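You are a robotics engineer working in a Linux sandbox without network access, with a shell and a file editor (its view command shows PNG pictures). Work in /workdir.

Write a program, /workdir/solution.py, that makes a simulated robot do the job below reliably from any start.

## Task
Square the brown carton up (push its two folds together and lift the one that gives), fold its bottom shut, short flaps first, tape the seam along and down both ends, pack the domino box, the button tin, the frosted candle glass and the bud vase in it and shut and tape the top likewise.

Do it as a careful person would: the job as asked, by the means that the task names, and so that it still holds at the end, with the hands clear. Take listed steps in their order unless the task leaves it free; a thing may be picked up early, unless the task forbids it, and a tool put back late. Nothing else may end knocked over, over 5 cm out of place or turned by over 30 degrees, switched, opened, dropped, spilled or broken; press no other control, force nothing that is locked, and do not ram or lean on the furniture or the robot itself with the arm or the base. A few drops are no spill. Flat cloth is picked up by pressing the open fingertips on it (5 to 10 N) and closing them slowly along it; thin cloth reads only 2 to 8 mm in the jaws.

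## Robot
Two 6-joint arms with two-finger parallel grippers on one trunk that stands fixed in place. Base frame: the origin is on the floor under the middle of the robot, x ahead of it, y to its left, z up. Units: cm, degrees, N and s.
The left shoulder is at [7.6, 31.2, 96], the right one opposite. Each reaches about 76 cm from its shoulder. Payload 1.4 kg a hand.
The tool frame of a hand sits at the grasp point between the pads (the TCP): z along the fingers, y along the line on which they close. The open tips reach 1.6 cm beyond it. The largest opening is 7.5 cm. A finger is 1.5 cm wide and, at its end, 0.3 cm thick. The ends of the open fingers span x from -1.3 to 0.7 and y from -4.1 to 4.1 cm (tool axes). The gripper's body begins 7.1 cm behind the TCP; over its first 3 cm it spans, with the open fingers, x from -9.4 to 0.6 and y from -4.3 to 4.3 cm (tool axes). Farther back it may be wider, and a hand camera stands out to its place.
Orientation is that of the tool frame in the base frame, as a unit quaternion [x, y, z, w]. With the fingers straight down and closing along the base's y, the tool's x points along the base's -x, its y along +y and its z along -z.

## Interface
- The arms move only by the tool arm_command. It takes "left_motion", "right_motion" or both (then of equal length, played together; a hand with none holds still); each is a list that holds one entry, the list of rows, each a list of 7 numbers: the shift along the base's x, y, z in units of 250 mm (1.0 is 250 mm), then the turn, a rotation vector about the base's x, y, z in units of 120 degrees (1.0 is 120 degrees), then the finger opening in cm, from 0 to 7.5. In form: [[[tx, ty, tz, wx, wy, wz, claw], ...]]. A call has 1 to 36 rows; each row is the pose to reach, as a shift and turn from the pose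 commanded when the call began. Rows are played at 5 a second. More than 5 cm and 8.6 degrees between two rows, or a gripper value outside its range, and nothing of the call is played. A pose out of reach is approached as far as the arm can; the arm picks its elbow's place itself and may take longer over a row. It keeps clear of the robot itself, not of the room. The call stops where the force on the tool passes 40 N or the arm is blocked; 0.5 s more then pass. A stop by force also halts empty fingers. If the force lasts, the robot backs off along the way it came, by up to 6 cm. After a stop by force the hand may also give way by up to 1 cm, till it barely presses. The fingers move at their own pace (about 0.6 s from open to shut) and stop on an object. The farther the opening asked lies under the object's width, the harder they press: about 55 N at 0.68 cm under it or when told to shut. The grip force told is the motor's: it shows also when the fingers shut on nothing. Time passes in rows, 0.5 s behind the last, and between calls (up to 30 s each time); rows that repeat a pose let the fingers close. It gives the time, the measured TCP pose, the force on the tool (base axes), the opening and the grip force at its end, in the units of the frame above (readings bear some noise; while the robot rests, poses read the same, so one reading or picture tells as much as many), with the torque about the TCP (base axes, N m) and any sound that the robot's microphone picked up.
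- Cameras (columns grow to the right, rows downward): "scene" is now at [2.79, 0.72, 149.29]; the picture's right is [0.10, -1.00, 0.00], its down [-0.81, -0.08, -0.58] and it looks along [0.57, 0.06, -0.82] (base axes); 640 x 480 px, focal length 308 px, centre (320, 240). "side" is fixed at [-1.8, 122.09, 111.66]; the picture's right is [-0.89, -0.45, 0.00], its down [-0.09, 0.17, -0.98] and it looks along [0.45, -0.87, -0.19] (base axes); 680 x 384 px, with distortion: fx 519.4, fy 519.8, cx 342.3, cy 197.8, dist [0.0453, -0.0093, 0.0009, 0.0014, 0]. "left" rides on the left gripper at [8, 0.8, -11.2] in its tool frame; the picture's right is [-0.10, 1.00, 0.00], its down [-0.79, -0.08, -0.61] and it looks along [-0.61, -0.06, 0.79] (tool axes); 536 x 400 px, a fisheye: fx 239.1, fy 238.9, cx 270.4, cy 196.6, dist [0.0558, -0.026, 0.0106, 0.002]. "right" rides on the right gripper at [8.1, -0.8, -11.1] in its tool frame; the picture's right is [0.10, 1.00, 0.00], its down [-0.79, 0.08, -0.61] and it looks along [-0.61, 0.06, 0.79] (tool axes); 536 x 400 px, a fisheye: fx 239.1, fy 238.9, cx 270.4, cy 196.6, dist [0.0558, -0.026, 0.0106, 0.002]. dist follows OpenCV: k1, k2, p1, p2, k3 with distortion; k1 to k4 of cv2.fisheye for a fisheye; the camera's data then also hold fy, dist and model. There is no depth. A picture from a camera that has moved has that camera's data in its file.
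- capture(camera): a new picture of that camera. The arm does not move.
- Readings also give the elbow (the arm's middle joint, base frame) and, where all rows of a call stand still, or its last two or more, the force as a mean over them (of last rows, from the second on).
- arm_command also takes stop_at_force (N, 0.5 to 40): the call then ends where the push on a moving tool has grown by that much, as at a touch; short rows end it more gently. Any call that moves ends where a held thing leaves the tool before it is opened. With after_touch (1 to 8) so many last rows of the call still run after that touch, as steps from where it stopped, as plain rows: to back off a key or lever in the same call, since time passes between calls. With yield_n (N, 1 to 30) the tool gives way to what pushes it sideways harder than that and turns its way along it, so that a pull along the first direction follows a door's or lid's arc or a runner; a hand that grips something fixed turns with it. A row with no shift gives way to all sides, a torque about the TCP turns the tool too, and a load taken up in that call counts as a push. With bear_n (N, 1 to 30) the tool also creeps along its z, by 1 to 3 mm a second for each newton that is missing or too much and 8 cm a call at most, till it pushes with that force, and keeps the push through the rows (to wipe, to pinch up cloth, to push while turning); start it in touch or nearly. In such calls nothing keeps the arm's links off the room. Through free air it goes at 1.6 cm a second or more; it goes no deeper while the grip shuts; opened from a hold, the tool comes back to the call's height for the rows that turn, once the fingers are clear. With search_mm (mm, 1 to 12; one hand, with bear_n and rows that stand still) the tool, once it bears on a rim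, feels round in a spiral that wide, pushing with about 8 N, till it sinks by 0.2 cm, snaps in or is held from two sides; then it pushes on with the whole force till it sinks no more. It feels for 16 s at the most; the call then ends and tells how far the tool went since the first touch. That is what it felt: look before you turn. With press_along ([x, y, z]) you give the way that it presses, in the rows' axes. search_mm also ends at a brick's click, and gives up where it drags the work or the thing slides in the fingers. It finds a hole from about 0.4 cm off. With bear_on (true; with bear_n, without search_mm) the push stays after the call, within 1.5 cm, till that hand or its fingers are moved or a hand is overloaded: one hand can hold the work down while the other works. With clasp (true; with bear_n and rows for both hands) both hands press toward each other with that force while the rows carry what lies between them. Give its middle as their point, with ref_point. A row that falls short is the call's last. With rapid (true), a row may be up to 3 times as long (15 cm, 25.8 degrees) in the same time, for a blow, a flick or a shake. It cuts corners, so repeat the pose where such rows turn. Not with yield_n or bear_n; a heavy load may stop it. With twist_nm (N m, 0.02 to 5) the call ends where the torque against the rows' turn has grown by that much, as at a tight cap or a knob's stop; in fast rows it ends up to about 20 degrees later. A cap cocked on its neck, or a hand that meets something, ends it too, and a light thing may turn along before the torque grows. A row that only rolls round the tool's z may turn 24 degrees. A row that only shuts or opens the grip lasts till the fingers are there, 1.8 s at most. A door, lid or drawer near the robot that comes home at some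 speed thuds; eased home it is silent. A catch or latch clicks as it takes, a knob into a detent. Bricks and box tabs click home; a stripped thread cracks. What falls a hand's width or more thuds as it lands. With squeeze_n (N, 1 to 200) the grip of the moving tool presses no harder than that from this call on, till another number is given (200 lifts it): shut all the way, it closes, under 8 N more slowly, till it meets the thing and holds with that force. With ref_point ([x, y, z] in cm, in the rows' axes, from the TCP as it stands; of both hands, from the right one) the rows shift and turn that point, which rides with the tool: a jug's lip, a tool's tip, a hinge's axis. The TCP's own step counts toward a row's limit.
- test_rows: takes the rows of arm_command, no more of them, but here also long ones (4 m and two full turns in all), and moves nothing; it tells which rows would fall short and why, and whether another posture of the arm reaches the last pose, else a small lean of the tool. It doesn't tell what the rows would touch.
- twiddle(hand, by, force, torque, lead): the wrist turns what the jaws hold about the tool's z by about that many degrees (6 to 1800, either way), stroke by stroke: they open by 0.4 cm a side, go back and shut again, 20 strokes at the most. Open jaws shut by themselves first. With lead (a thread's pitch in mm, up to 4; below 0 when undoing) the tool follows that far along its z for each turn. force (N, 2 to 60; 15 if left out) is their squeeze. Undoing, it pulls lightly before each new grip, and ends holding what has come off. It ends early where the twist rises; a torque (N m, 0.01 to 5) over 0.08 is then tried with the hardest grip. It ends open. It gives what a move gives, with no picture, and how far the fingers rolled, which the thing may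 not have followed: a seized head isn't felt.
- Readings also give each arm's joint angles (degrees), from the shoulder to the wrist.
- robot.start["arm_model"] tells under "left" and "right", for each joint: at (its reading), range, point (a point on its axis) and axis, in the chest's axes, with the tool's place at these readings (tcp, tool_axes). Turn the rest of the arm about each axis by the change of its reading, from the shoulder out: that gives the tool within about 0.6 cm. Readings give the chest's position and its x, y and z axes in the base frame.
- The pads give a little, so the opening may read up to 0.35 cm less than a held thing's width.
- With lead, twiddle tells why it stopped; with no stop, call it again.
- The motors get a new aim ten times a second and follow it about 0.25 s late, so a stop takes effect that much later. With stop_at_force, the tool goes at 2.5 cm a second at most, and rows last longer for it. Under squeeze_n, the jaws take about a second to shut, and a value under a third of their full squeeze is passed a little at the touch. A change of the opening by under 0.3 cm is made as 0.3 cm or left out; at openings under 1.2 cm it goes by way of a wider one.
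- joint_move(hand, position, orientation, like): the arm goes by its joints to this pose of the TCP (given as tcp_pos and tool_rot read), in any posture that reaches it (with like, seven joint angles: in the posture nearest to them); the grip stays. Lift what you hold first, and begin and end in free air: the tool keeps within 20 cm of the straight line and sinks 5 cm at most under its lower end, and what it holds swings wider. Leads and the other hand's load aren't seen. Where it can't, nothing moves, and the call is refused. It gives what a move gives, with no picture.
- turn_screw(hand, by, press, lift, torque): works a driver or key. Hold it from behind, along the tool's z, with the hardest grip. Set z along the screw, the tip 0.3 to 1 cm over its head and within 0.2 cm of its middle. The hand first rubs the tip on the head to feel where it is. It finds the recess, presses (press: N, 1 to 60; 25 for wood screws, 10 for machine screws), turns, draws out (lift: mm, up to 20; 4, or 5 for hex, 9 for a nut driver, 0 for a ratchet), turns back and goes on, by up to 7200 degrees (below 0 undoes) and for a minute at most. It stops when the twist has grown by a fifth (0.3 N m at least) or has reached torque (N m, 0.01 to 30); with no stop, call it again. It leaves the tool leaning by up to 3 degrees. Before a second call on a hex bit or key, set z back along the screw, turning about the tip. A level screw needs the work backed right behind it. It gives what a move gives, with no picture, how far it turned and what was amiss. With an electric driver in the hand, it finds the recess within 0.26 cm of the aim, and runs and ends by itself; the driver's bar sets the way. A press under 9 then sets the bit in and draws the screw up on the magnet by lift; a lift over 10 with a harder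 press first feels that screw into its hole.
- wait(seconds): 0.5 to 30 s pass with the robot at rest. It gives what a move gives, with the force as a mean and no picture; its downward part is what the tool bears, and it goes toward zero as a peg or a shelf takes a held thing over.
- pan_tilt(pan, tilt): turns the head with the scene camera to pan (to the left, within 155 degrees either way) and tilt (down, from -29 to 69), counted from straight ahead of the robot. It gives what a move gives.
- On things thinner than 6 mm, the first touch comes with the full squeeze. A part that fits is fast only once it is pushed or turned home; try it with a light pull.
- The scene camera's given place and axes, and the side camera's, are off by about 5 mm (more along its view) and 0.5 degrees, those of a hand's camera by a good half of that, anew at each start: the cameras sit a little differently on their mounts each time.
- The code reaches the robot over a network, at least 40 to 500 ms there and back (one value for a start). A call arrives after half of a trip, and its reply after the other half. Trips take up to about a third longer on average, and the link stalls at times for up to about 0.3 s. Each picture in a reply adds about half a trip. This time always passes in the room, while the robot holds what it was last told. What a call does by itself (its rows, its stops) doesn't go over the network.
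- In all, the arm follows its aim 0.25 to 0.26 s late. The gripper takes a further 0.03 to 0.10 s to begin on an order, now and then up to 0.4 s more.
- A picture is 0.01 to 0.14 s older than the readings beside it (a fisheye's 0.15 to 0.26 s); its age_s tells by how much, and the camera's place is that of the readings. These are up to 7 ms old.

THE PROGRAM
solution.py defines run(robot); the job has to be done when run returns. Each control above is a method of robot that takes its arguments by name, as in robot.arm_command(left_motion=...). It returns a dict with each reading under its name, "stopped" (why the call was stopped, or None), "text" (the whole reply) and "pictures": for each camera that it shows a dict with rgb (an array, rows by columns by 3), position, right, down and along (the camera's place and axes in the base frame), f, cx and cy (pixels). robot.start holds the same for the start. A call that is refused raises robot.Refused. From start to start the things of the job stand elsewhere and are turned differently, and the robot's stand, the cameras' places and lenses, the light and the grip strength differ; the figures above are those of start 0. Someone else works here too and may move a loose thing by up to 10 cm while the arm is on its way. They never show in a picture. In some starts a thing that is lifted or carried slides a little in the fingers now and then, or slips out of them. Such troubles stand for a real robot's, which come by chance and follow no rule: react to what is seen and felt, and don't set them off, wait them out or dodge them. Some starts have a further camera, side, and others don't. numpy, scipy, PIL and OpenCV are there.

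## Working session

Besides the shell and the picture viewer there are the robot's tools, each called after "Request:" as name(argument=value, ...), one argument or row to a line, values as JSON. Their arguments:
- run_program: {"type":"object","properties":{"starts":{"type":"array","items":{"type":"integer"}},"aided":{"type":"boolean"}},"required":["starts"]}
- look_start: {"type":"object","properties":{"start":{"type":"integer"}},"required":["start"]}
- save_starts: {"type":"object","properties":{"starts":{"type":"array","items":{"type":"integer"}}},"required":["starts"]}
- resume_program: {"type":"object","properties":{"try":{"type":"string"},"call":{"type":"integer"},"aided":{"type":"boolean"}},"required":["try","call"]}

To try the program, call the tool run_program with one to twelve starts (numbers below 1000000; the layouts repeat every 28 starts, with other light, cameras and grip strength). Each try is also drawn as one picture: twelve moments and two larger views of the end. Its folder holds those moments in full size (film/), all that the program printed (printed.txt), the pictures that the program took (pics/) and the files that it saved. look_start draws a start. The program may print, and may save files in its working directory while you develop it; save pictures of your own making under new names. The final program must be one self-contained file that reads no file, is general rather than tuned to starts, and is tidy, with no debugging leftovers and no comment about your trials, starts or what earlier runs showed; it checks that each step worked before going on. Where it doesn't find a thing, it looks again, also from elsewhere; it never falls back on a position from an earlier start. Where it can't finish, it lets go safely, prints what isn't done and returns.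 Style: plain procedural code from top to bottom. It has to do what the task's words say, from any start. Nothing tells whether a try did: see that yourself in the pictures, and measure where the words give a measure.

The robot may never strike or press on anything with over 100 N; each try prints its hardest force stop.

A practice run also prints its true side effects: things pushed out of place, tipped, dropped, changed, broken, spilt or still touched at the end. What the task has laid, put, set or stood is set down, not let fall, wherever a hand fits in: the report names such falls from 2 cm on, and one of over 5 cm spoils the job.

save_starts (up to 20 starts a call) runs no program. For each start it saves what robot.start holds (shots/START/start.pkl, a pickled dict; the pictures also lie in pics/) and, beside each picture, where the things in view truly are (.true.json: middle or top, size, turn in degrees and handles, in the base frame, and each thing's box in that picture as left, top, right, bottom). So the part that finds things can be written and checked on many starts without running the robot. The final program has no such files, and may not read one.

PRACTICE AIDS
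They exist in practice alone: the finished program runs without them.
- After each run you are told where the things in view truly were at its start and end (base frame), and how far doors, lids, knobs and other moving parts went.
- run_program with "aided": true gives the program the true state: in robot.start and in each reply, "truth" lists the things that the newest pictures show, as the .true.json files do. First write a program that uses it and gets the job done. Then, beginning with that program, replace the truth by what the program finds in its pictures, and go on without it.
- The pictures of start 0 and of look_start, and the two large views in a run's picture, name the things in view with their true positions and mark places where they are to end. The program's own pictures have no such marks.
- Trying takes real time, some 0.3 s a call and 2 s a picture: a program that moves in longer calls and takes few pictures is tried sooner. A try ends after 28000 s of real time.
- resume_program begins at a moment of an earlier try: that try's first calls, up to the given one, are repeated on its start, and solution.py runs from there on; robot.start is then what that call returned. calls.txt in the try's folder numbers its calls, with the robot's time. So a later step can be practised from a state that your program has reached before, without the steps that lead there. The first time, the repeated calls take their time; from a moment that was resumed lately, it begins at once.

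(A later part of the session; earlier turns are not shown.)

Request:
run_program(
  starts=[10,1,15,2,9,19],
  aided=true,
)

```text
start 10: the program ran to its end; ended at 1239 s after 603 calls; force stops 0; side effects: none; picture: runs/112_start10/film.png
truly, at the start (base frame, cm): brown carton middle [50.0, -5.0, 74.2], turned -105.0 degrees; domino box middle [69.4, 21.9, 75.7], turned 158.0 degrees; brown carton inside top [45.7, -3.9, 81.8], turned -105.0 degrees; button tin middle [70.5, 1.9, 75.7], turned -127.0 degrees; frosted candle glass middle [61.6, -31.9, 77.2], turned -142.0 degrees; bud vase middle [71.4, -8.1, 77.6], turned 104.0 degrees; brown carton back bottom flap middle [37.6, -17.3, 75.1], turned to 0.0 degrees (shut 90.0, open 0.0); brown carton right bottom flap middle [37.1, -20.7, 74.4], turned to -0.0 degrees (shut 90.0, open 0.0); brown carton back wall middle [46.2, -19.5, 75.1], turned to 178.0 degrees (shut 90.0, open 0.0); short shaker middle [42.5, 35.0, 76.7], turned -101.0 degrees; brown carton front bottom flap middle [41.5, -2.8, 74.2], turned to 0.0 degrees (shut 90.0, open 0.0); brown carton back top flap middle [54.8, -21.8, 75.1], turned to 0.0 degrees (shut 90.0, open 0.0); brown carton left bottom flap middle [42.7, 0.5, 74.8], turned to 0.0 degrees (shut 90.0, open 0.0); brown carton left wall middle [50.9, -1.6, 74.8], turned to 2.0 degrees (shut 90.0, open 0.0); tall shaker middle [46.5, 21.0, 78.7], turned -81.0 degrees; brown carton front top flap middle [58.6, -7.3, 74.2], turned to 0.0 degrees (shut 90.0, open 0.0)
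truly, at the end (base frame, cm): brown carton middle [44.5, -7.8, 86.6], turned -15.0 degrees; domino box middle [58.3, 37.0, 75.7], turned 162.0 degrees; brown carton inside top [46.5, -0.4, 91.1], turned -15.0 degrees; button tin middle [70.5, 1.9, 75.7], turned -127.0 degrees; frosted candle glass middle [67.5, -31.9, 77.2], turned -169.0 degrees; bud vase middle [70.2, -19.8, 77.6], turned 85.0 degrees; short shaker middle [42.5, 35.0, 76.7], turned -101.0 degrees; tall shaker middle [46.5, 21.0, 78.7], turned -81.0 degrees; red tape gun middle [56.9, -46.6, 76.9], turned 4.0 degrees; brown carton left bottom flap middle [39.6, 1.4, 91.3], turned to 90.2 degrees (shut 90.0, open 0.0); brown carton back wall middle [48.9, 7.0, 86.6], turned to 91.8 degrees (shut 90.0, open 0.0); brown carton front bottom flap middle [45.5, -4.1, 91.7], turned to 90.3 degrees (shut 90.0, open 0.0); brown carton left wall middle [35.9, 2.5, 86.6], turned to 88.2 degrees (shut 90.0, open 0.0)
truly, parts that move: brown carton back bottom flap turns from 90 (shut) to 0 (open) degrees: 0 at the start, -10.4 to 90.4 on the way, 90.3 at the end; brown carton right bottom flap turns from 90 (shut) to 0 (open) degrees: -0 at the start, -0 to 158.6 on the way, 90 at the end; brown carton back wall turns from 90 (shut) to 0 (open) degrees: 178 at the start, 49.3 to 178 on the way, 91.8 at the end; brown carton front bottom flap turns from 90 (shut) to 0 (open) degrees: 0 at the start, -3 to 90.3 on the way, 90.3 at the end; brown carton back top flap turns from 90 (shut) to 0 (open) degrees: 0 at the start, -1.5 to 6.6 on the way, 1.7 at the end; brown carton left bottom flap turns from 90 (shut) to 0 (open) degrees: 0 at the start, 0 to 167.9 on the way, 90.2 at the end; brown carton left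 wall turns from 90 (shut) to 0 (open) degrees: 2 at the start, 2 to 130.7 on the way, 88.2 at the end; brown carton front top flap turns from 90 (shut) to 0 (open) degrees: 0 at the start, -1.3 to 3.1 on the way, 0.7 at the end
make_room t=53: stopped in row 3 (right hand): the held thing left the tool; the comma
open_carton t=222: a flap was missed
seal t=566: the tape does not stick to the far end
seal t=698: the tape does not stick to the far end
seal t=1004: the tape does not stick to the far end
GAVE UP seal

start 1: the program ran to its end; ended at 1143 s after 579 calls; force stops 0; side effects: none; picture: runs/112_start1/film.png
truly, at the start (base frame, cm): brown carton middle [33.3, 4.8, 74.2], turned -94.0 degrees; domino box middle [46.7, 23.7, 75.7], turned 36.0 degrees; brown carton inside top [28.9, 5.1, 81.8], turned -94.0 degrees; button tin middle [60.7, 35.5, 75.7], turned -139.0 degrees; frosted candle glass middle [56.8, -15.4, 77.2], turned 36.0 degrees; bud vase middle [49.5, -27.3, 77.6], turned 168.0 degrees; tall shaker middle [31.5, 26.0, 78.7], turned -81.0 degrees; short shaker middle [27.5, 40.0, 76.7], turned -101.0 degrees; brown carton left wall middle [33.5, 8.3, 74.8], turned to 2.0 degrees (shut 90.0, open 0.0); red tape gun middle [39.9, -40.8, 76.9], turned 6.0 degrees; brown carton left top flap middle [42.0, 7.8, 74.8], turned to 0.0 degrees (shut 90.0, open 0.0); brown carton left bottom flap middle [25.1, 8.8, 74.8], turned to 0.0 degrees (shut 90.0, open 0.0); brown carton front top flap middle [42.2, 4.3, 74.2], turned to 0.0 degrees (shut 90.0, open 0.0); brown carton front bottom flap middle [24.4, 5.4, 74.2], turned to 0.0 degrees (shut 90.0, open 0.0); brown carton right wall middle [32.2, -13.7, 74.4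], turned to 2.0 degrees (shut 90.0, open 0.0); brown carton right bottom flap middle [23.7, -13.1, 74.4], turned to -0.0 degrees (shut 90.0, open 0.0)
truly, at the end (base frame, cm): brown carton middle [41.8, -5.3, 79.2], turned 169.0 degrees; domino box middle [43.1, 6.1, 76.4], turned -15.0 degrees; brown carton inside top [43.2, 2.2, 74.8], turned 169.0 degrees; button tin middle [43.1, -0.8, 76.4], turned 164.0 degrees; frosted candle glass middle [35.7, 1.1, 77.9], turned 115.0 degrees; bud vase middle [35.5, 8.9, 78.3], turned -156.0 degrees; short shaker middle [27.5, 40.0, 76.7], turned -101.0 degrees; tall shaker middle [31.5, 26.0, 78.7], turned -81.0 degrees; red tape gun middle [39.9, -41.1, 76.9], turned 8.0 degrees; brown carton back top flap middle [43.6, 6.1, 84.3], turned to 90.3 degrees (shut 90.0, open 0.0); brown carton back wall middle [44.3, 9.9, 79.2], turned to 91.5 degrees (shut 90.0, open 0.0); brown carton right top flap middle [35.8, 3.8, 83.9], turned to 90.0 degrees (shut 90.0, open 0.0)
truly, parts that move: brown carton left wall turns from 90 (shut) to 0 (open) degrees: 2 at the start, 2 to 127.4 on the way, 88.5 at the end; brown carton left top flap turns from 90 (shut) to 0 (open) degrees: 0 at the start, -5.6 to 171.1 on the way, 90.2 at the end; brown carton left bottom flap turns from 90 (shut) to 0 (open) degrees: 0 at the start, 0 to 171.5 on the way, 89.7 at the end; brown carton front top flap turns from 90 (shut) to 0 (open) degrees: 0 at the start, -4.9 to 90.3 on the way, 90.3 at the end; brown carton front bottom flap turns from 90 (shut) to 0 (open) degrees: 0 at the start, -5 to 90.4 on the way, 90 at the end; brown carton right wall turns from 90 (shut) to 0 (open) degrees: 2 at the start, 2 to 127.4 on the way, 88.5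 at the end; brown carton right bottom flap turns from 90 (shut) to 0 (open) degrees: -0 at the start, -0 to 165 on the way, 89.9 at the end; brown carton right top flap turns from 90 (shut) to 0 (open) degrees: -0 at the start, -0 to 110.8 on the way, 90 at the end
make_room t=107: the frosted candle glass is not where it was

start 15: the program ran to its end; ended at 1118 s after 607 calls; force stops 0; side effects: none; picture: runs/112_start15/film.png
truly, at the start (base frame, cm): brown carton middle [39.5, 5.5, 74.2], turned -90.0 degrees; domino box middle [47.0, 43.0, 75.7], turned 43.0 degrees; brown carton inside top [35.0, 5.5, 81.8], turned -90.0 degrees; button tin middle [58.7, 15.3, 75.7], turned 113.0 degrees; frosted candle glass middle [57.9, -3.8, 77.2], turned -149.0 degrees; bud vase middle [46.5, -23.7, 77.6], turned -178.0 degrees; tall shaker middle [36.5, 26.0, 78.7], turned -81.0 degrees; brown carton back bottom flap middle [30.6, -9.5, 75.1], turned to 0.0 degrees (shut 90.0, open 0.0); brown carton back wall middle [39.5, -9.5, 75.1], turned to 178.0 degrees (shut 90.0, open 0.0); brown carton left bottom flap middle [31.0, 9.0, 74.8], turned to 0.0 degrees (shut 90.0, open 0.0); brown carton left wall middle [39.5, 9.0, 74.8], turned to 2.0 degrees (shut 90.0, open 0.0); brown carton front bottom flap middle [30.6, 5.5, 74.2], turned to 0.0 degrees (shut 90.0, open 0.0); short shaker middle [32.5, 40.0, 76.7], turned -101.0 degrees; brown carton back top flap middle [48.4, -9.5, 75.1], turned to 0.0 degrees (shut 90.0, open 0.0); brown carton left top flap middle [48.0, 9.0, 74.8], turned to 0.0 degrees (shut 90.0, open 0.0); brown carton front top flap middle [48.4, 5.5, 74.2], turned to 0.0 degrees (shut 90.0, open 0.0)
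truly, at the end (base frame, cm): brown carton middle [45.0, -6.7, 86.6], turned -10.0 degrees; domino box middle [47.0, 43.0, 75.7], turned 43.0 degrees; brown carton inside top [46.3, 0.9, 91.1], turned -10.0 degrees; button tin middle [58.1, 30.7, 75.7], turned -177.0 degrees; frosted candle glass middle [62.8, -51.0, 77.2], turned 142.0 degrees; bud vase middle [66.3, -31.2, 77.6], turned 90.0 degrees; short shaker middle [32.5, 40.0, 76.7], turned -101.0 degrees; tall shaker middle [36.5, 26.0, 78.7], turned -81.0 degrees; red tape gun middle [44.7, -40.3, 76.9], turned 11.0 degrees; brown carton back wall middle [48.1, 8.3, 86.6], turned to 91.9 degrees (shut 90.0, open 0.0); brown carton left bottom flap middle [39.3, 2.0, 91.3], turned to 90.2 degrees (shut 90.0, open 0.0); brown carton back bottom flap middle [47.5, 4.6, 91.7], turned to 90.3 degrees (shut 90.0, open 0.0); brown carton left wall middle [35.6, 2.8, 86.6], turned to 88.1 degrees (shut 90.0, open 0.0)
truly, parts that move: brown carton back bottom flap turns from 90 (shut) to 0 (open) degrees: 0 at the start, -2.8 to 90.3 on the way, 90.3 at the end; brown carton back wall turns from 90 (shut) to 0 (open) degrees: 178 at the start, 51 to 178 on the way, 91.9 at the end; brown carton left bottom flap turns from 90 (shut) to 0 (open) degrees: 0 at the start, -0.8 to 169.3 on the way, 90.2 at the end; brown carton left wall turns from 90 (shut) to 0 (open) degrees: 2 at the start, 2 to 129 on the way, 88.1 at the end; brown carton front bottom flap turns from 90 (shut) to 0 (open) degrees: 0 at the start, -7.2 to 90.4 on the way, 90.2 at the end; brown carton back top flap turns from 90 (shut) to 0 (open) degrees: 0 at the start, -1.7 to 8.6 on the way, -0 at the end; brown carton left top flap turns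 from 90 (shut) to 0 (open) degrees: 0 at the start, -0.4 to 0 on the way, -0.4 at the end; brown carton front top flap turns from 90 (shut) to 0 (open) degrees: 0 at the start, -1.2 to 4.2 on the way, 1.3 at the end
make_room t=103: the frosted candle glass is not where it was
solution.py:1176: RuntimeWarning: Mean of empty slice.
  return yellow[inside].mean() - spill(yellow, inside) - 0.03 * np.abs(off).sum()
  ret = ret.dtype.type(ret / rcount)
GAVE UP seal

start 2: the program ran to its end; ended at 1034 s after 569 calls; force stops 0; side effects: none; picture: runs/112_start2/film.png
truly, at the start (base frame, cm): brown carton middle [45.9, 0.6, 74.2], turned -94.0 degrees; domino box middle [76.9, 38.0, 75.7], turned -177.0 degrees; brown carton inside top [41.4, 0.9, 81.8], turned -94.0 degrees; button tin middle [66.2, 24.9, 75.7], turned 152.0 degrees; frosted candle glass middle [71.4, -9.8, 77.2], turned 155.0 degrees; bud vase middle [73.3, -26.9, 77.6], turned -66.0 degrees; brown carton back bottom flap middle [35.9, -13.7, 75.1], turned to 0.0 degrees (shut 90.0, open 0.0); brown carton right bottom flap middle [36.0, -17.3, 74.4], turned to -0.0 degrees (shut 90.0, open 0.0); brown carton back wall middle [44.7, -14.4, 75.1], turned to 178.0 degrees (shut 90.0, open 0.0); short shaker middle [42.5, 40.0, 76.7], turned -101.0 degrees; brown carton front bottom flap middle [37.0, 1.2, 74.2], turned to 0.0 degrees (shut 90.0, open 0.0); brown carton left bottom flap middle [37.6, 4.7, 74.8], turned to 0.0 degrees (shut 90.0, open 0.0); brown carton back top flap middle [53.6, -15.0, 75.1], turned to 0.0 degrees (shut 90.0, open 0.0); brown carton left wall middle [46.1, 4.1, 74.8], turned to 2.0 degrees (shut 90.0, open 0.0); tall shaker middle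 [46.5, 26.0, 78.7], turned -81.0 degrees; brown carton front top flap middle [54.7, -0.1, 74.2], turned to 0.0 degrees (shut 90.0, open 0.0)
truly, at the end (base frame, cm): brown carton middle [43.4, -4.7, 79.2], turned 169.0 degrees; domino box middle [45.4, 6.6, 76.4], turned 165.0 degrees; brown carton inside top [44.9, 2.8, 74.8], turned 169.0 degrees; button tin middle [44.7, -0.3, 76.2], turned 169.0 degrees; frosted candle glass middle [37.2, 1.3, 77.9], turned -65.0 degrees; bud vase middle [37.6, 9.6, 78.3], turned 95.0 degrees; short shaker middle [42.5, 40.0, 76.7], turned -101.0 degrees; tall shaker middle [46.5, 26.0, 78.7], turned -81.0 degrees; red tape gun middle [54.6, -40.2, 76.9], turned 7.0 degrees; brown carton back top flap middle [45.4, 6.7, 84.3], turned to 90.3 degrees (shut 90.0, open 0.0); brown carton right top flap middle [37.6, 4.4, 83.9], turned to 90.0 degrees (shut 90.0, open 0.0); brown carton back wall middle [46.2, 10.4, 79.2], turned to 91.1 degrees (shut 90.0, open 0.0)
truly, parts that move: brown carton back bottom flap turns from 90 (shut) to 0 (open) degrees: 0 at the start, -6.1 to 90.4 on the way, 90 at the end; brown carton right bottom flap turns from 90 (shut) to 0 (open) degrees: -0 at the start, -0 to 163.3 on the way, 89.7 at the end; brown carton back wall turns from 90 (shut) to 0 (open) degrees: 178 at the start, 50.1 to 178 on the way, 91.1 at the end; brown carton front bottom flap turns from 90 (shut) to 0 (open) degrees: 0 at the start, -8.3 to 90.5 on the way, 90 at the end; brown carton left bottom flap turns from 90 (shut) to 0 (open) degrees: 0 at the start, 0 to 168.4 on the way, 89.7 at the end; brown carton back top flap turns from 90 (shut) to 0 (open) degrees: 0 at the start, -0.2 to 90.3 on the way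, 90.3 at the end; brown carton left wall turns from 90 (shut) to 0 (open) degrees: 2 at the start, 2 to 129.9 on the way, 88.9 at the end; brown carton front top flap turns from 90 (shut) to 0 (open) degrees: 0 at the start, -4.1 to 90.3 on the way, 90.2 at the end
prepare t=48: stopped in row 1 (left hand): the held thing left the tool; the comman

start 9: the program ran to its end; ended at 587 s after 283 calls; force stops 0; side effects: none; picture: runs/112_start9/film.png
truly, at the start (base frame, cm): domino box middle [63.1, 34.8, 75.7], turned -136.0 degrees; brown carton inside top [39.5, 4.7, 81.8], turned -82.0 degrees; button tin middle [67.3, 9.0, 75.7], turned 12.0 degrees; frosted candle glass middle [65.8, -6.9, 77.2], turned 120.0 degrees; bud vase middle [49.0, -24.7, 77.6], turned -51.0 degrees; brown carton back bottom flap middle [37.1, -10.8, 75.1], turned to 0.0 degrees (shut 90.0, open 0.0); tall shaker middle [41.5, 26.0, 78.7], turned -81.0 degrees; brown carton left bottom flap middle [35.0, 7.6, 74.8], turned to 0.0 degrees (shut 90.0, open 0.0); brown carton front bottom flap middle [35.1, 4.1, 74.2], turned to 0.0 degrees (shut 90.0, open 0.0); brown carton back wall middle [45.9, -9.6, 75.1], turned to 178.0 degrees (shut 90.0, open 0.0); brown carton left wall middle [43.4, 8.8, 74.8], turned to 2.0 degrees (shut 90.0, open 0.0); brown carton left top flap middle [51.8, 9.9, 74.8], turned to 0.0 degrees (shut 90.0, open 0.0); short shaker middle [37.5, 40.0, 76.7], turned -101.0 degrees; brown carton back top flap middle [54.7, -8.3, 75.1], turned to 0.0 degrees (shut 90.0, open 0.0); brown carton front top flap middle [52.7, 6.5, 74.2], turned to 0.0 degrees (shut 90.0, open 0.0); red tape gun middle [49.9, -40.8, 76.9], turned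 6.0 degrees
truly, at the end (base frame, cm): brown carton middle [37.1, -7.4, 86.6], turned -84.0 degrees; domino box middle [56.0, 38.8, 75.7], turned -155.0 degrees; brown carton inside top [44.7, -6.7, 91.1], turned -84.0 degrees; button tin middle [46.2, 45.9, 75.7], turned 24.0 degrees; frosted candle glass middle [65.8, -6.9, 77.2], turned 120.0 degrees; bud vase middle [67.0, -23.4, 77.6], turned -136.0 degrees; brown carton right bottom flap middle [45.8, -19.0, 95.1], turned to -0.8 degrees (shut 90.0, open 0.0); short shaker middle [37.5, 40.0, 76.7], turned -101.0 degrees; tall shaker middle [41.5, 26.0, 78.7], turned -81.0 degrees; brown carton right wall middle [45.8, -19.0, 86.6], turned to 81.2 degrees (shut 90.0, open 0.0); brown carton front bottom flap middle [37.0, -7.4, 95.5], turned to -1.0 degrees (shut 90.0, open 0.0); red tape gun middle [49.7, -40.5, 76.9], turned 5.0 degrees; brown carton right top flap middle [45.8, -18.9, 78.2], turned to 0.0 degrees (shut 90.0, open 0.0); brown carton back bottom flap middle [52.5, -8.2, 95.5], turned to -0.7 degrees (shut 90.0, open 0.0); brown carton left bottom flap middle [43.7, 2.8, 95.1], turned to 8.5 degrees (shut 90.0, open 0.0); brown carton back wall middle [52.4, -8.2, 86.6], turned to 98.8 degrees (shut 90.0, open 0.0)
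truly, parts that move: brown carton back bottom flap turns from 90 (shut) to 0 (open) degrees: 0 at the start, -8.7 to 3.3 on the way, -0.7 at the end; brown carton left bottom flap turns from 90 (shut) to 0 (open) degrees: 0 at the start, -0.4 to 23.8 on the way, 8.5 at the end; brown carton front bottom flap turns from 90 (shut) to 0 (open) degrees: 0 at the start, -8.6 to 1 on the way, -1 at the end; brown carton back wall turns from 90 (shut) to 0 (open) degrees: 178 at the start, 54.5 to 178 on the way, 98.8 at the end; brown carton left wall turns from 90 (shut) to 0 (open) degrees: 2 at the start, 2 to 125.5 on the way, 81.2 at the end; brown carton left top flap turns from 90 (shut) to 0 (open) degrees: 0 at the start, -1.4 to 0 on the way, -1 at the end; brown carton back top flap turns from 90 (shut) to 0 (open) degrees: 0 at the start, -0.5 to 2.5 on the way, 1.4 at the end; brown carton front top flap turns from 90 (shut) to 0 (open) degrees: 0 at the start, -1.4 to 2.6 on the way, -1.3 at the end
prepare t=100: stopped in row 12 (left hand): the held thing left the tool; the comma
open_carton t=222: stopped in row 12 (left hand): the arm was blocked; the commanded pose
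open_carton t=253: stopped in row 12 (left hand): the arm was blocked; the commanded pose
open_carton t=284: stopped in row 12 (left hand): the arm was blocked; the commanded pose
open_carton t=315: stopped in row 12 (left hand): the arm was blocked; the commanded pose
open_carton t=345: stopped in row 12 (left hand): the arm was blocked; the commanded pose
open_carton t=375: stopped in row 12 (left hand): the arm was blocked; the commanded pose
open_carton t=406: stopped in row 12 (left hand): the arm was blocked; the commanded pose
open_carton t=436: stopped in row 12 (left hand): the arm was blocked; the commanded pose
open_carton t=467: stopped in row 12 (left hand): the arm was blocked; the commanded pose
open_carton t=499: stopped in row 12 (left hand): the arm was blocked; the commanded pose
open_carton t=516: a flap was missed
open_carton t=532: a flap was missed
open_carton t=559: stopped in row 12 (left hand): the arm was blocked; the commanded pose
GAVE UP open_carton

start 19: the program ran to its end; ended at 1660 s after 918 calls; force stops 0; side effects: none; picture: runs/112_start19/film.png
truly, at the start (base frame, cm): brown carton middle [49.5, -4.5, 74.2], turned -90.0 degrees; domino box middle [53.4, 31.6, 75.7], turned -55.0 degrees; brown carton inside top [45.0, -4.5, 81.8], turned -90.0 degrees; button tin middle [66.3, 23.3, 75.7], turned 60.0 degrees; frosted candle glass middle [68.0, -36.0, 77.2], turned 98.0 degrees; bud vase middle [66.4, -12.7, 77.6], turned -132.0 degrees; tall shaker middle [46.5, 16.0, 78.7], turned -81.0 degrees; brown carton back bottom flap middle [40.6, -19.5, 75.1], turned to 0.0 degrees (shut 90.0, open 0.0); short shaker middle [42.5, 30.0, 76.7], turned -101.0 degrees; brown carton left bottom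 flap middle [41.0, -1.0, 74.8], turned to 0.0 degrees (shut 90.0, open 0.0); brown carton front bottom flap middle [40.6, -4.5, 74.2], turned to 0.0 degrees (shut 90.0, open 0.0); brown carton back wall middle [49.5, -19.5, 75.1], turned to 178.0 degrees (shut 90.0, open 0.0); brown carton left wall middle [49.5, -1.0, 74.8], turned to 2.0 degrees (shut 90.0, open 0.0); brown carton back top flap middle [58.4, -19.5, 75.1], turned to 0.0 degrees (shut 90.0, open 0.0); brown carton left top flap middle [58.0, -1.0, 74.8], turned to 0.0 degrees (shut 90.0, open 0.0); brown carton front top flap middle [58.4, -4.5, 74.2], turned to 0.0 degrees (shut 90.0, open 0.0)
truly, at the end (base frame, cm): brown carton middle [45.4, -12.5, 79.2], turned 163.0 degrees; domino box middle [50.6, -1.4, 76.3], turned -19.0 degrees; brown carton inside top [47.7, -5.2, 74.8], turned 163.0 degrees; button tin middle [47.5, -7.8, 76.4], turned -20.0 degrees; frosted candle glass middle [40.8, -5.8, 77.9], turned -115.0 degrees; bud vase middle [42.1, 1.9, 78.3], turned -12.0 degrees; short shaker middle [42.5, 30.0, 76.7], turned -101.0 degrees; red tape gun middle [54.5, -50.4, 76.9], turned 8.0 degrees; tall shaker middle [46.5, 16.0, 78.7], turned -81.0 degrees; brown carton front top flap middle [46.5, -8.9, 84.3], turned to 90.3 degrees (shut 90.0, open 0.0)
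truly, parts that move: brown carton back bottom flap turns from 90 (shut) to 0 (open) degrees: 0 at the start, -11 to 90.4 on the way, 90 at the end; brown carton left bottom flap turns from 90 (shut) to 0 (open) degrees: 0 at the start, -2.1 to 168.8 on the way, 89.7 at the end; brown carton front bottom flap turns from 90 (shut) to 0 (open) degrees: 0 at the start, -10.6 to 90.3 on the way, 90 at the end; brown carton back wall turns from 90 (shut) to 0 (open) degrees: 178 at the start, 59.3 to 178 on the way, 92 at the end; brown carton left wall turns from 90 (shut) to 0 (open) degrees: 2 at the start, 2 to 120.7 on the way, 88 at the end; brown carton back top flap turns from 90 (shut) to 0 (open) degrees: 0 at the start, -3.1 to 90.3 on the way, 90.3 at the end; brown carton left top flap turns from 90 (shut) to 0 (open) degrees: 0 at the start, -6.6 to 138.9 on the way, 90 at the end; brown carton front top flap turns from 90 (shut) to 0 (open) degrees: 0 at the start, -2.5 to 90.3 on the way, 90.3 at the end
prepare t=59: the button tin is not where it was
open_carton t=172: stopped in row 12 (left hand): the arm was blocked; the commanded pose
seal t=568: the tape does not stick to the far end
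seal t=713: stopped in row 3 (right hand): the arm was blocked; the commanded pose
pack t=878: the bud vase is not where it was
pack t=895: the bud vase was missed
pack t=911: the bud vase was missed
solution.py:1176: RuntimeWarning: Mean of empty slice.
  return yellow[inside].mean() - spill(yellow, inside) - 0.03 * np.abs(off).sum()
  ret = ret.dtype.type(ret / rcount)
seal t=1481: stopped in row 3 (right hand): the arm was blocked; the commanded pose
seal t=1609: stopped in row 3 (right hand): the arm was blocked; the commanded pose
```

```bash
cd /workdir; grep -v '^#' runs/112_start9/log.txt | awk '/MARK 10/{f=1} f' | head -50 | cut -c1-220
```

```text
MARK 10 open_carton  91 t=148
    see 10992/0.96 (1) [45.3 -7.5 74.3] turn 0.3 shear -88.7 flaps [0.0, 0.0, 0.0, 0.0] ERR [ 0.3 -0.1 -0.3] 0.5 max 0.6
     wall 2.0 bot - 0 - -0
    see 10979/0.96 (1) [45.1 -7.5 74.3] turn 0.3 shear -88.7 flaps [0.0, 0.0, 0.0, 0.0] ERR [ 0.2 -0.1 -0.3] 0.5 max 0.5
     wall 2.0 bot - 0 - -0
     wall 25.7 bot 0 - 0 -0
     wall 87.3 bot 0 - 0 -0
     wall 29.9 bot - 0 0 -0
MARK 10 open_carton  102 t=175
    see 11845/0.89 10365/0.09 (2) [45.3 -5.  78.1] turn 1.8 shear -58.8 flaps [0.0, 0.0, 0.0, 0.0] ERR [ 0.1 -0.2  0.1] -0.0 max 0.4
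     wall 29.9 bot - 0 - -0 [45.1 -4.9 78.1] -88.2
     wall 30.0 bot 0 -0 0 -0 [46.1 -4.7 78.2] -86.5
     wall 23.1 bot 0 -4 0 -0 [46.8 -4.4 84. ] -75.0
     wall 22.7 bot 0 -4 0 -0 [46.6 -4.4 83.9] -75.0
     wall 38.7 bot 0 -2 0 -0 [39.8 -5.3 88.3] -50.9
     wall 38.7 bot 0 2 0 -0 [40.6 -5.  87.7] -50.9
     wall 38.7 bot 0 3 0 -1 [40.8 -5.  87.7] -51.4
     wall 44.9 bot -5 -0 0 -1 [41.  -2.1 87.8] -43.1
     wall 47.7 bot -9 -2 0 -1 [40.9 -2.2 87.8] -41.0
     wall 125.5 bot 1 -2 0 -1 [42.5 -2.1 88. ] 36.2
     wall 77.0 bot -1 -4 0 -1 [41.8 -1.2 87.2] -11.2
     wall 73.4 bot -1 -4 0 -1 [42.  -0.9 87.3] -15.9
MARK bent 117 t=209
     wall 89.7 bot -1 -4 1 -1 [42.  -3.2 87.5] 0.4
IN open_carton:1586 fold_first:1008
Trouble: stopped in row 12 (left hand): the arm was blocked; the commanded pose is now the measured one
MARK 10 open_carton  125 t=231
    see 10321/0.98 10664/0.99 10344/0.91 (4) [45.1 -7.7 86.6] turn 4.5 shear -9.1 flaps [6.0, -1.0, 23.0, 2.0] ERR [ 0.4 -0.2 -0.1] 1.1 max 0.9
     wall 81.5 bot 0 -1 8 -1
     wall 74.4 bot 0 -1 8 -1 [45.2 -6.8 86.7] -11.2
     wall 89.3 bot 0 -6 2 -1 [41.5 -3.8 87.6] -1.9
IN open_carton:1586 fold_first:1008
Trouble: stopped in row 12 (left hand): the arm was blocked; the commanded pose is now the measured one
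MARK 10 open_carton  138 t=262
    see 10805/0.99 10421/0.93 10809/0.99 (3) [44.8 -8.1 86.6] turn 4.9 shear -9.1 flaps [6.0, -1.0, 24.0, 2.0] ERR [ 0.5 -0.2 -0.1] 1.9 max 1.0
     wall 82.1 bot 0 -1 7 -0 [44.4 -8.1 86.6] -4.9
     wall 74.3 bot 0 -0 7 -0 [44.9 -7.2 86.8] -11.3
     wall 89.1 bot 0 -6 2 -0 [41.5 -3.8 87.6] -1.9
IN open_carton:1586 fold_first:1008
Trouble: stopped in row 12 (left hand): the arm was blocked; the commanded pose is now the measured one
MARK 10 open_carton  152 t=294
    see 10737/0.99 10314/0.90 10740/0.99 (3) [45.1 -8.2 86.6] turn 4.5 shear -9.9 flaps [6.0, 0.0, 24.0, 2.0] ERR [ 0.4 -0.2 -0.1] 1.3 max 1.0
     wall 80.9 bot 0 -1 8 -0 [44.6 -8.2 86.6] -5.6
     wall 74.2 bot 0 -1 8 -0 [45.  -7.5 86.7] -11.3
     wall 90.0 bot 0 -5 1 -0 [41.5 -3.9 87.7] -1.1
IN open_carton:1586 fold_first:1008
Trouble: stopped in row 12 (left hand): the arm was blocked; the commanded pose is now the measured one
MARK 10 open_carton  165 t=324
    see 10829/0.99 10405/0.92 10843/0.99 (3) [44.1 -7.2 86.6] turn 4.7 shear -9.9 flaps [5.0, 0.0, 25.0, 2.0] ERR [ 0.3 -0.2 -0.1] 1.4 max 1.0
     wall 81.3 bot -0 -1 9 -0
```

```bash
cd /workdir && grep -v '^#' runs/112_start15/log.txt | awk '/MARK 13/{f=1} f' | grep -v 'wall ' | head -120 | cut -c1-200
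```

```text
MARK 13 seal  220 t=392
    see 5122/0.97 (1) [45.6  1.1 86.6] turn 78.8 shear -2.0 flaps [49.0, 48.0, 88.0, 92.0] ERR [-0.4  0.5 -0. ] 1.0 max 0.8
    look box [-0.7, 0.2] 0; tin [-0.6, 0.5] 4; vase [-0.2, 0.6]; glass [-0.4, 0.7]; tall [-0.5, 0.3] -2; short [-0.5, 0.2] 0; gun [-0.2, 0.7] 1
hand sees tape gun 5.6 [ 0.4 -0.8] -3.0
width tape gun 21.7
    red tape gun c=[39.3, -45.6, 77.0] y=16.0 t=1
MARK 13 seal  234 t=412
    see 5139/0.96 (1) [45.6  1.1 86.6] turn 78.4 shear -2.0 flaps [49.0, 48.0, 88.0, 92.0] ERR [-0.4  0.5 -0. ] 0.6 max 0.8
    look box [-0.7, 0.2] 0; tin [-0.6, 0.5] 4; vase [-0.3, 0.6]; glass [-0.4, 0.7]; tall [-0.5, 0.3] -2; short [-0.5, 0.2] 0; gun [-0.2, 0.8] 1
hand sees tape gun 6.7 [ 0.8 -0.7] -5.2
width tape gun 21.9
    red tape gun c=[37.7, -42.3, 77.1] y=43.0 t=4
    see 5128/0.96 (1) [45.5  1.1 86.6] turn 78.6 shear -2.0 flaps [49.0, 48.0, 86.0, 92.0] ERR [-0.5  0.5 -0. ] 0.8 max 0.9
ROLL [-10.5   8.5  80.    0.    0. ] -> [  0.2 -10.7   8.2] trim [-0.1  0.   0. ] [' [0. 0. 0.]']
ROLL [-10.5   8.   80.    0.    0. ] -> [  0.1 -10.8   8.1] trim [-0.1  0.   0. ] [' [0. 0. 0.]']
held 7.4 [45.6  1.6 80.9 -2.  90.  90.  90.  90. ] [0.1 0.5 2.2]
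MARK aim 249 t=444
roller [ 0. -0.] -10.0
ROLL [-15.   7.  82.   0.   0.] -> [  0.2 -14.3   6.9] trim [-0.2  0.   0. ] [' [0.  0.  0.2]']
ROLL [-14.5   0.4  84.    0.    0. ] -> [  0.4 -14.8   2.1] trim [-0.3  0.   0. ] [' [0.  0.  0.2]']
ROLL [-14.5  -0.8  84.    0.    0. ] -> [  0.3 -14.8   0.6] trim [-0.4  0.  -0.9] [' [0.  0.  0.2]']
ROLL [-12.6  -0.8  84.    7.    0. ] -> [ -0.7 -10.5  -1.8] trim [-0.1  0.  -0.9] [' [0.  0.  0.2]']
ROLL [-12.6   0.4  84.    7.    0. ] -> [ -0.8 -10.6  -1.2] trim [ 0.2  0.  -0.9] [' [0.  0.  0.2]']
ROLL [-12.6   1.6  84.    7.    0. ] -> [ -0.5 -10.6   0.3] trim [ 0.4  0.  -0.9] [' [0.  0.  0.2]']
ROLL [-12.6   2.8  84.    7.    0. ] -> [ -0.4 -10.5   1.8] trim [ 0.5  0.  -0.9] [' [0.  0.  0.2]']
ROLL [-12.6   3.5  84.    7.    0. ] -> [ -0.4 -10.5   2.3] trim [ 0.7  0.  -0.9] [' [0.  0.  0.2]']
ROLL [-12.6   4.2  84.    7.    0. ] -> [ -0.2 -10.6   3. ] trim [ 0.8  0.  -0.9] [' [0.  0.  0.2]']
ROLL [-12.6   4.9  84.    7.    0. ] -> [ -0.1 -10.6   3.6] trim [ 0.8  0.  -0.9] [' [0.  0.  0.2]']
ROLL [-13.5   4.9  84.    0.    0. ] -> [  1.1 -14.    5.2] trim [ 0.4  0.  -0.9] [' [0.  0.  0.2]']
ROLL [-14.5   0.4  84.    0.    0. ] -> [  0.7 -14.9   1.3] trim [ 0.1  0.  -0.9] [' [ 0.   0.  -0.8]']
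ROLL [-14.5  -0.8  84.    0.    0. ] -> [  0.6 -14.7  -0.3] trim [-0.1  0.  -1.2] [' [ 0.   0.  -0.8]']
ROLL [-12.6  -0.8  84.    7.    0. ] -> [ -0.3 -10.5  -1.8] trim [-0.   0.  -1.2] [' [ 0.   0.  -0.8]']
ROLL [-12.6   0.4  84.    7.    0. ] -> [ -0.2 -10.5  -0.9] trim [ 0.   0.  -1.2] [' [ 0.   0.  -0.8]']
ROLL [-12.6   1.6  84.    7.    0. ] -> [ -0.3 -10.4   0.6] trim [ 0.2  0.  -1.2] ['rip [ 0.   0.  -0.8]']
ROLL [-12.6   2.8  84.    7.    0. ] -> [ -0.3 -10.4   1.4] trim [ 0.3  0.  -1.2] ['rip [ 0.   0.  -0.8]']
ROLL [-12.6   4.   84.    7.    0. ] -> [ -0.2 -10.4   2.4] trim [ 0.4  0.  -1.2] [' [ 0.   0.  -0.8]']
ROLL [-12.6   4.7  84.    7.    0. ] -> [ -0.2 -10.4   3.2] trim [ 0.5  0.  -1.2] ['rip [ 0.   0.  -0.8]']
ROLL [-12.6   5.4  84.    7.    0. ] -> [ -0.1 -10.5   4. ] trim [ 0.5  0.  -1.2] [' [ 0.   0.  -0.8]']
ROLL [-12.6   5.4  83.    1.5   0. ] -> [  0.5 -11.    4.6] trim [ 0.3  0.  -1.2] [' [ 0.   0.  -0.8]']
ROLL [-12.6   6.2  83.    1.5   0. ] -> [  0.6 -10.8   6. ] trim [ 0.   0.  -1.2] [' [ 0.1  1.3 -0.8]']
ROLL [-9.6  6.9 80.   0.   0.5] -> [ 0.2 -9.3  6. ] trim [-0.1 -0.1 -1.2] [' [ 0.1  1.3 -0.8]']
ROLL [-10.2   6.7  77.    0.    4. ] -> [-0.  -9.6  5.5] trim [-0.1 -0.5 -1.2] [' [ 0.1  1.3 -0.8]']
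ROLL [-10.    6.7  75.    0.    8. ] -> [-0.2 -9.5  5.3] trim [ 0.  -0.8 -1.2] ['rip [ 0.1  1.3 -0.8]']
ROLL [-7.5  6.7 73.   0.   9. ] -> [-0.3 -8.7  5. ] trim [ 0.1 -0.1 -1.2] [' [ 0.1  1.3 -0.8]']
ROLL [-3.   6.7 72.   0.   9. ] -> [-0.3 -3.3  5. ] trim [ 0.3  0.1 -1.2] ['rip [ 0.1  1.3 -0.8]']
MARK half 277 t=483
ROLL [ 3.   6.7 55.   0.   9. ] -> [-0.   2.5  5.6] trim [ 0.3  0.4 -1.2] ['rip [-1.4  1.7 -0.7]']
ROLL [ 7.   6.7 46.   0.   9. ] -> [0.  6.5 6.2] trim [ 0.3  0.7 -1.2] [' [-2.1  2.1 -0.7]']
ROLL [10.2  6.7 41.   0.   8. ] -> [ 0.4 10.   6.5] trim [ 0.1  0.8 -1.2] ['snap [-2.3  2.3 -0.7]']
ROLL [11.   6.7 40.   0.   3. ] -> [ 0.6 11.6  6.3] trim [-0.1  0.8 -1.2] [' [-2.3  2.3 -0.7]']
ROLL [14.2  6.9 38.   0.   0. ] -> [ 0.8 14.9  7.4] trim [-0.4  0.4 -1.2] [' [-2.3  2.3 -1.2]']
ROLL [14.2  3.8 38.   0.   0. ] -> [ 0.2 14.4  3.9] trim [-0.5  0.3 -1.2] [' [-2.3  2.3 -1.2]']
ROLL [13.4  3.4 38.   0.   0. ] -> [ 0.3 13.2  3.8] trim [-0.6  0.4 -1.5] [' [-2.3  2.3 -1.2]']
ROLL [12.6  3.3 38.  -3.   0. ] -> [ 0.2 12.2  4. ] trim [-0.7  0.4 -1.9] [' [-2.3  2.3 -1.2]']
ROLL [12.6  3.3 38.  -7.   0. ] -> [ 0.3 12.   4. ] trim [-0.8  0.4 -2.3] [' [-2.3  2.3 -1.2]']
ROLL [12.6  1.5 41.  -7.   0. ] -> [ 0.5 11.9  2. ] trim [-1.   0.4 -2.5] [' [-2.3  2.3 -1.2]']
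ROLL [12.6  0.2 41.  -7.   0. ] -> [ 0.2 12.   0.4] trim [-1.1  0.4 -2.5] [' [-2.3  2.3 -1.2]']
MARK 13 seal  304 t=549
    see 5272/0.97 5157/0.95 (2) [45.9  1.4 86.6] turn 80.1 shear -2.0 flaps [89.0, 90.0, 90.0, 90.0] ERR [-0.4  0.4  0. ] 0.0 max 0.8
tape 7988889988889998777889855555555555555555555555555
    look box [-0.7, 0.2] 0; tin [-0.6, 0.5] 4; vase [-0.2, 0.6]; glass [-0.4, 0.7]; tall [-0.5, 0.3] -2; short [-0.5, 0.1] 0; gun [-0.2, 0.8] 2
hand sees tape gun 6.7 [ 0.9 -0.6] -5.2
width tape gun 21.9
    red tape gun c=[37.7, -42.3, 77.1] y=47.0 t=4
    see 5285/0.97 (1) [45.9  1.5 86.6] turn 80.5 shear -2.0 flaps [88.0, 90.0, 90.0, 90.0] ERR [-0.4  0.5  0. ] 0.4 max 0.8
ROLL [-10.5   8.5  80.    0.    0. ] -> [  0.2 -10.7   8.2] trim [-0.1  0.   0. ] [' [0. 0. 0.]']
ROLL [-10.5   8.   80.    0.    0. ] -> [  0.4 -11.1   8.5] trim [-0.2  0.   0. ] [' [0. 0. 0.]']
held 7.7 [46.   1.5 79.8 -2.  90.  90.  90.  90. ] [ 0.1  0.  -0.8]
MARK aim 320 t=581
roller [-0.9  2.8] -2.8
ROLL [-15.   7.  82.   0.   0.] -> [  0.2 -14.7   7.6] trim [-0.3  0.   0. ] [' [ 0.   0.  -0.5]']
ROLL [-14.5   0.4  84.    0.    0. ] -> [  0.1 -14.7   2.3] trim [-0.3  0.   0. ] [' [ 0.   0.  -0.5]']
ROLL [-14.5  -0.8  84.    0.    0. ] -> [  0.1 -14.9   1.8] trim [-0.4  0.  -1.2] [' [ 0.   0.  -0.5]']
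ROLL [-12.6  -0.8  84.    7.    0. ] -> [ -0.7 -10.2  -1.9] trim [-0.1  0.  -1.2] ['rip [ 0.   0.  -0.5]']
ROLL [-12.6   0.4  84.    7.    0. ] -> [ -0.7 -10.2  -1.3] trim [ 0.2  0.  -1.2] [' [ 0.   0.  -0.5]']
ROLL [-12.6   1.6  84.    7.    0. ] -> [ -0.5 -10.2  -0.4] trim [ 0.4  0.  -1.2] [' [ 0.   0.  -0.5]']
ROLL [-12.6   2.8  84.    7.    0. ] -> [ -0.3 -10.3   1.1] trim [ 0.5  0.  -1.2] ['rip [ 0.   0.  -0.5]']
ROLL [-12.6   4.   84.    7.    0. ] -> [ -0.1 -10.3   2.7] trim [ 0.5  0.  -1.2] ['rip [ 0.   0.  -0.5]']
ROLL [-12.6   4.7  84.    7.    0. ] -> [ -0.1 -10.3   3.2] trim [ 0.6  0.  -1.2] [' [ 0.   0.  -0.5]']
ROLL [-12.6   5.4  84.    7.    0. ] -> [ -0.1 -10.3   3.7] trim [ 0.6  0.  -1.2] [' [ 0.   0.  -0.5]']
ROLL [-12.6   5.4  83.    1.5   0. ] -> [  0.5 -11.    4.2] trim [ 0.5  0.  -1.2] [' [ 0.   0.  -0.5]']
ROLL [-12.6   6.2  83.    1.5   0. ] -> [  0.8 -11.    5.9] trim [ 0.1  0.  -1.2] [' [ 0.1  1.3 -0.5]']
ROLL [-9.6  6.9 80.   0.   0.5] -> [  0.5 -11.1   6.5] trim [-0.1  0.8 -1.2] [' [ 0.1  1.3 -0.5]']
ROLL [-9.6  6.9 80.   0.   0.5] -> [ 0.2 -9.8  6.1] trim [-0.2  0.8 -1.2] [' [ 0.1  1.3 -0.5]']
ROLL [-10.2   6.7  77.    0.    4. ] -> [-0.3 -9.1  5.6] trim [-0.   0.2 -1.2] [' [ 0.1  1.3 -0.5]']
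ROLL [-10.    6.7  75.    0.    8. ] -> [-0.1 -9.4  5.2] trim [ 0.  -0.2 -1.2] ['rip [ 0.1  1.3 -0.5]']
ROLL [-7.5  6.7 73.   0.   9. ] -> [-0.3 -8.3  5.1] trim [ 0.2  0.3 -1.2] [' [ 0.1  1.3 -0.5]']
ROLL [-3.   6.7 72.   0.   9. ] -> [-0.2 -3.1  5. ] trim [ 0.2  0.3 -1.2] [' [ 0.1  1.3 -0.5]']
MARK half 339 t=608
ROLL [ 3.   6.7 55.   0.   9. ] -> [0.  2.6 5.6] trim [ 0.2  0.6 -1.2] ['snap [-1.3  1.7 -0.3]']
ROLL [ 7.   6.7 46.   0.   9. ] -> [0.2 6.5 6.2] trim [ 0.2  0.9 -1.2] [' [-2.1  2.1 -0.3]']
ROLL [10.2  6.7 41.   0.   8. ] -> [ 0.3 10.1  6.6] trim [ 0.1  0.9 -1.2] [' [-2.3  2.3 -0.3]']
ROLL [11.   6.7 40.   0.   3. ] -> [ 0.5 11.7  6.3] trim [-0.2  0.9 -1.2] [' [-2.2  2.2 -0.3]']
ROLL [14.2  6.9 38.   0.   0. ] -> [ 0.6 14.7  7.3] trim [-0.4  0.7 -1.2] [' [-2.2  2.2 -0.9]']
ROLL [14.2  3.8 38.   0.   0. ] -> [ 0.3 14.5  4.1] trim [-0.5  0.5 -1.4] [' [-2.2  2.2 -0.9]']
ROLL [13.4  3.4 38.   0.   0. ] -> [ 0.3 13.4  3.7] trim [-0.6  0.5 -1.6] [' [-2.2  2.2 -0.9]']
ROLL [12.6  3.3 38.  -3.   0. ] -> [ 0.3 12.4  3.8] trim [-0.7  0.5 -1.9] [' [-2.2  2.2 -0.9]']
ROLL [12.6  3.3 38.  -7.   0. ] -> [ 0.3 12.1  3.9] trim [-0.8  0.5 -2.2] [' [-2.2  2.2 -0.9]']
ROLL [12.6  1.5 41.  -7.   0. ] -> [ 0.6 12.1  2. ] trim [-1.   0.5 -2.5] [' [-2.2  2.2 -0.9]']
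ROLL [12.6  0.2 41.  -7.   0. ] -> [ 0.3 12.1  0.2] trim [-1.2  0.5 -2.5] [' [-2.2  2.2 -0.9]']
MARK 13 seal  366 t=675
    see 5278/0.97 5281/0.98 (2) [45.9  1.3 86.6] turn 80.5 shear -2.0 flaps [87.0, 90.0, 90.0, 90.0] ERR [-0.5  0.4  0. ] 0.5 max 0.7
tape 7988988888888888888889855555555555555555555555555
    look box [-0.7, 0.2] 0; tin [-0.6, 0.4] 4; vase [-0.3, 0.6]; glass [-0.4, 0.7]; tall [-0.5, 0.3] -2; short [-0.6, 0.1] 0; gun [-0.2, 0.8] 1
hand sees tape gun 6.6 [ 0.9 -0.4] -4.5
width tape gun 21.9
    red tape gun c=[37.6, -42.0, 77.1] y=50.0 t=4
    see 5292/0.97 (1) [46.   1.4 86.6] turn 79.6 shear -2.0 flaps [87.0, 90.0, 90.0, 90.0] ERR [-0.3  0.5  0. ] -0.5 max 0.7
ROLL [-10.5   8.5  80.    0.    0. ] -> [  0.2 -10.6   8.5] trim [-0.1  0.   0. ] [' [0. 0. 0.]']
ROLL [-10.5   8.   80.    0.    0. ] -> [  0.2 -10.8   8.3] trim [-0.2  0.   0. ] [' [0. 0. 0.]']
held 7.7 [46.1  1.5 79.6 -2.  90.  90.  90.  90. ] [0.1 0.1 0. ]
MARK aim 382 t=706
roller [-1.5  5.6] 1.1
ROLL [-15.   7.  82.   0.   0.] -> [  0.4 -14.6   7.6] trim [-0.3  0.   0. ] [' [-0. -0.  1.]']
ROLL [-14.5   0.4  84.    0.    0. ] -> [  0.2 -14.7   1.9] trim [-0.4  0.   0. ] [' [-0. -0.  1.]']
ROLL [-14.5  -0.8  84.    0.    0. ] -> [  0.2 -14.9   0.9] trim [-0.5  0.  -1. ] [' [-0. -0.  1.]']
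ROLL [-12.6  -0.8  84.    7.    0. ] -> [ -0.8 -10.3  -1.8] trim [-0.2  0.  -1. ] [' [-0. -0.  1.]']
ROLL [-12.6   0.4  84.    7.    0. ] -> [ -0.9 -10.3  -1.1] trim [ 0.2  0.  -1. ] [' [-0. -0.  1.]']
ROLL [-12.6   1.6  84.    7.    0. ] -> [ -0.5 -10.3   0.7] trim [ 0.4  0.  -1. ] [' [-0. -0.  1.]']
ROLL [-12.6   2.8  84.    7.    0. ] -> [ -0.4 -10.3   1.4] trim [ 0.5  0.  -1. ] [' [-0. -0.  1.]']
```

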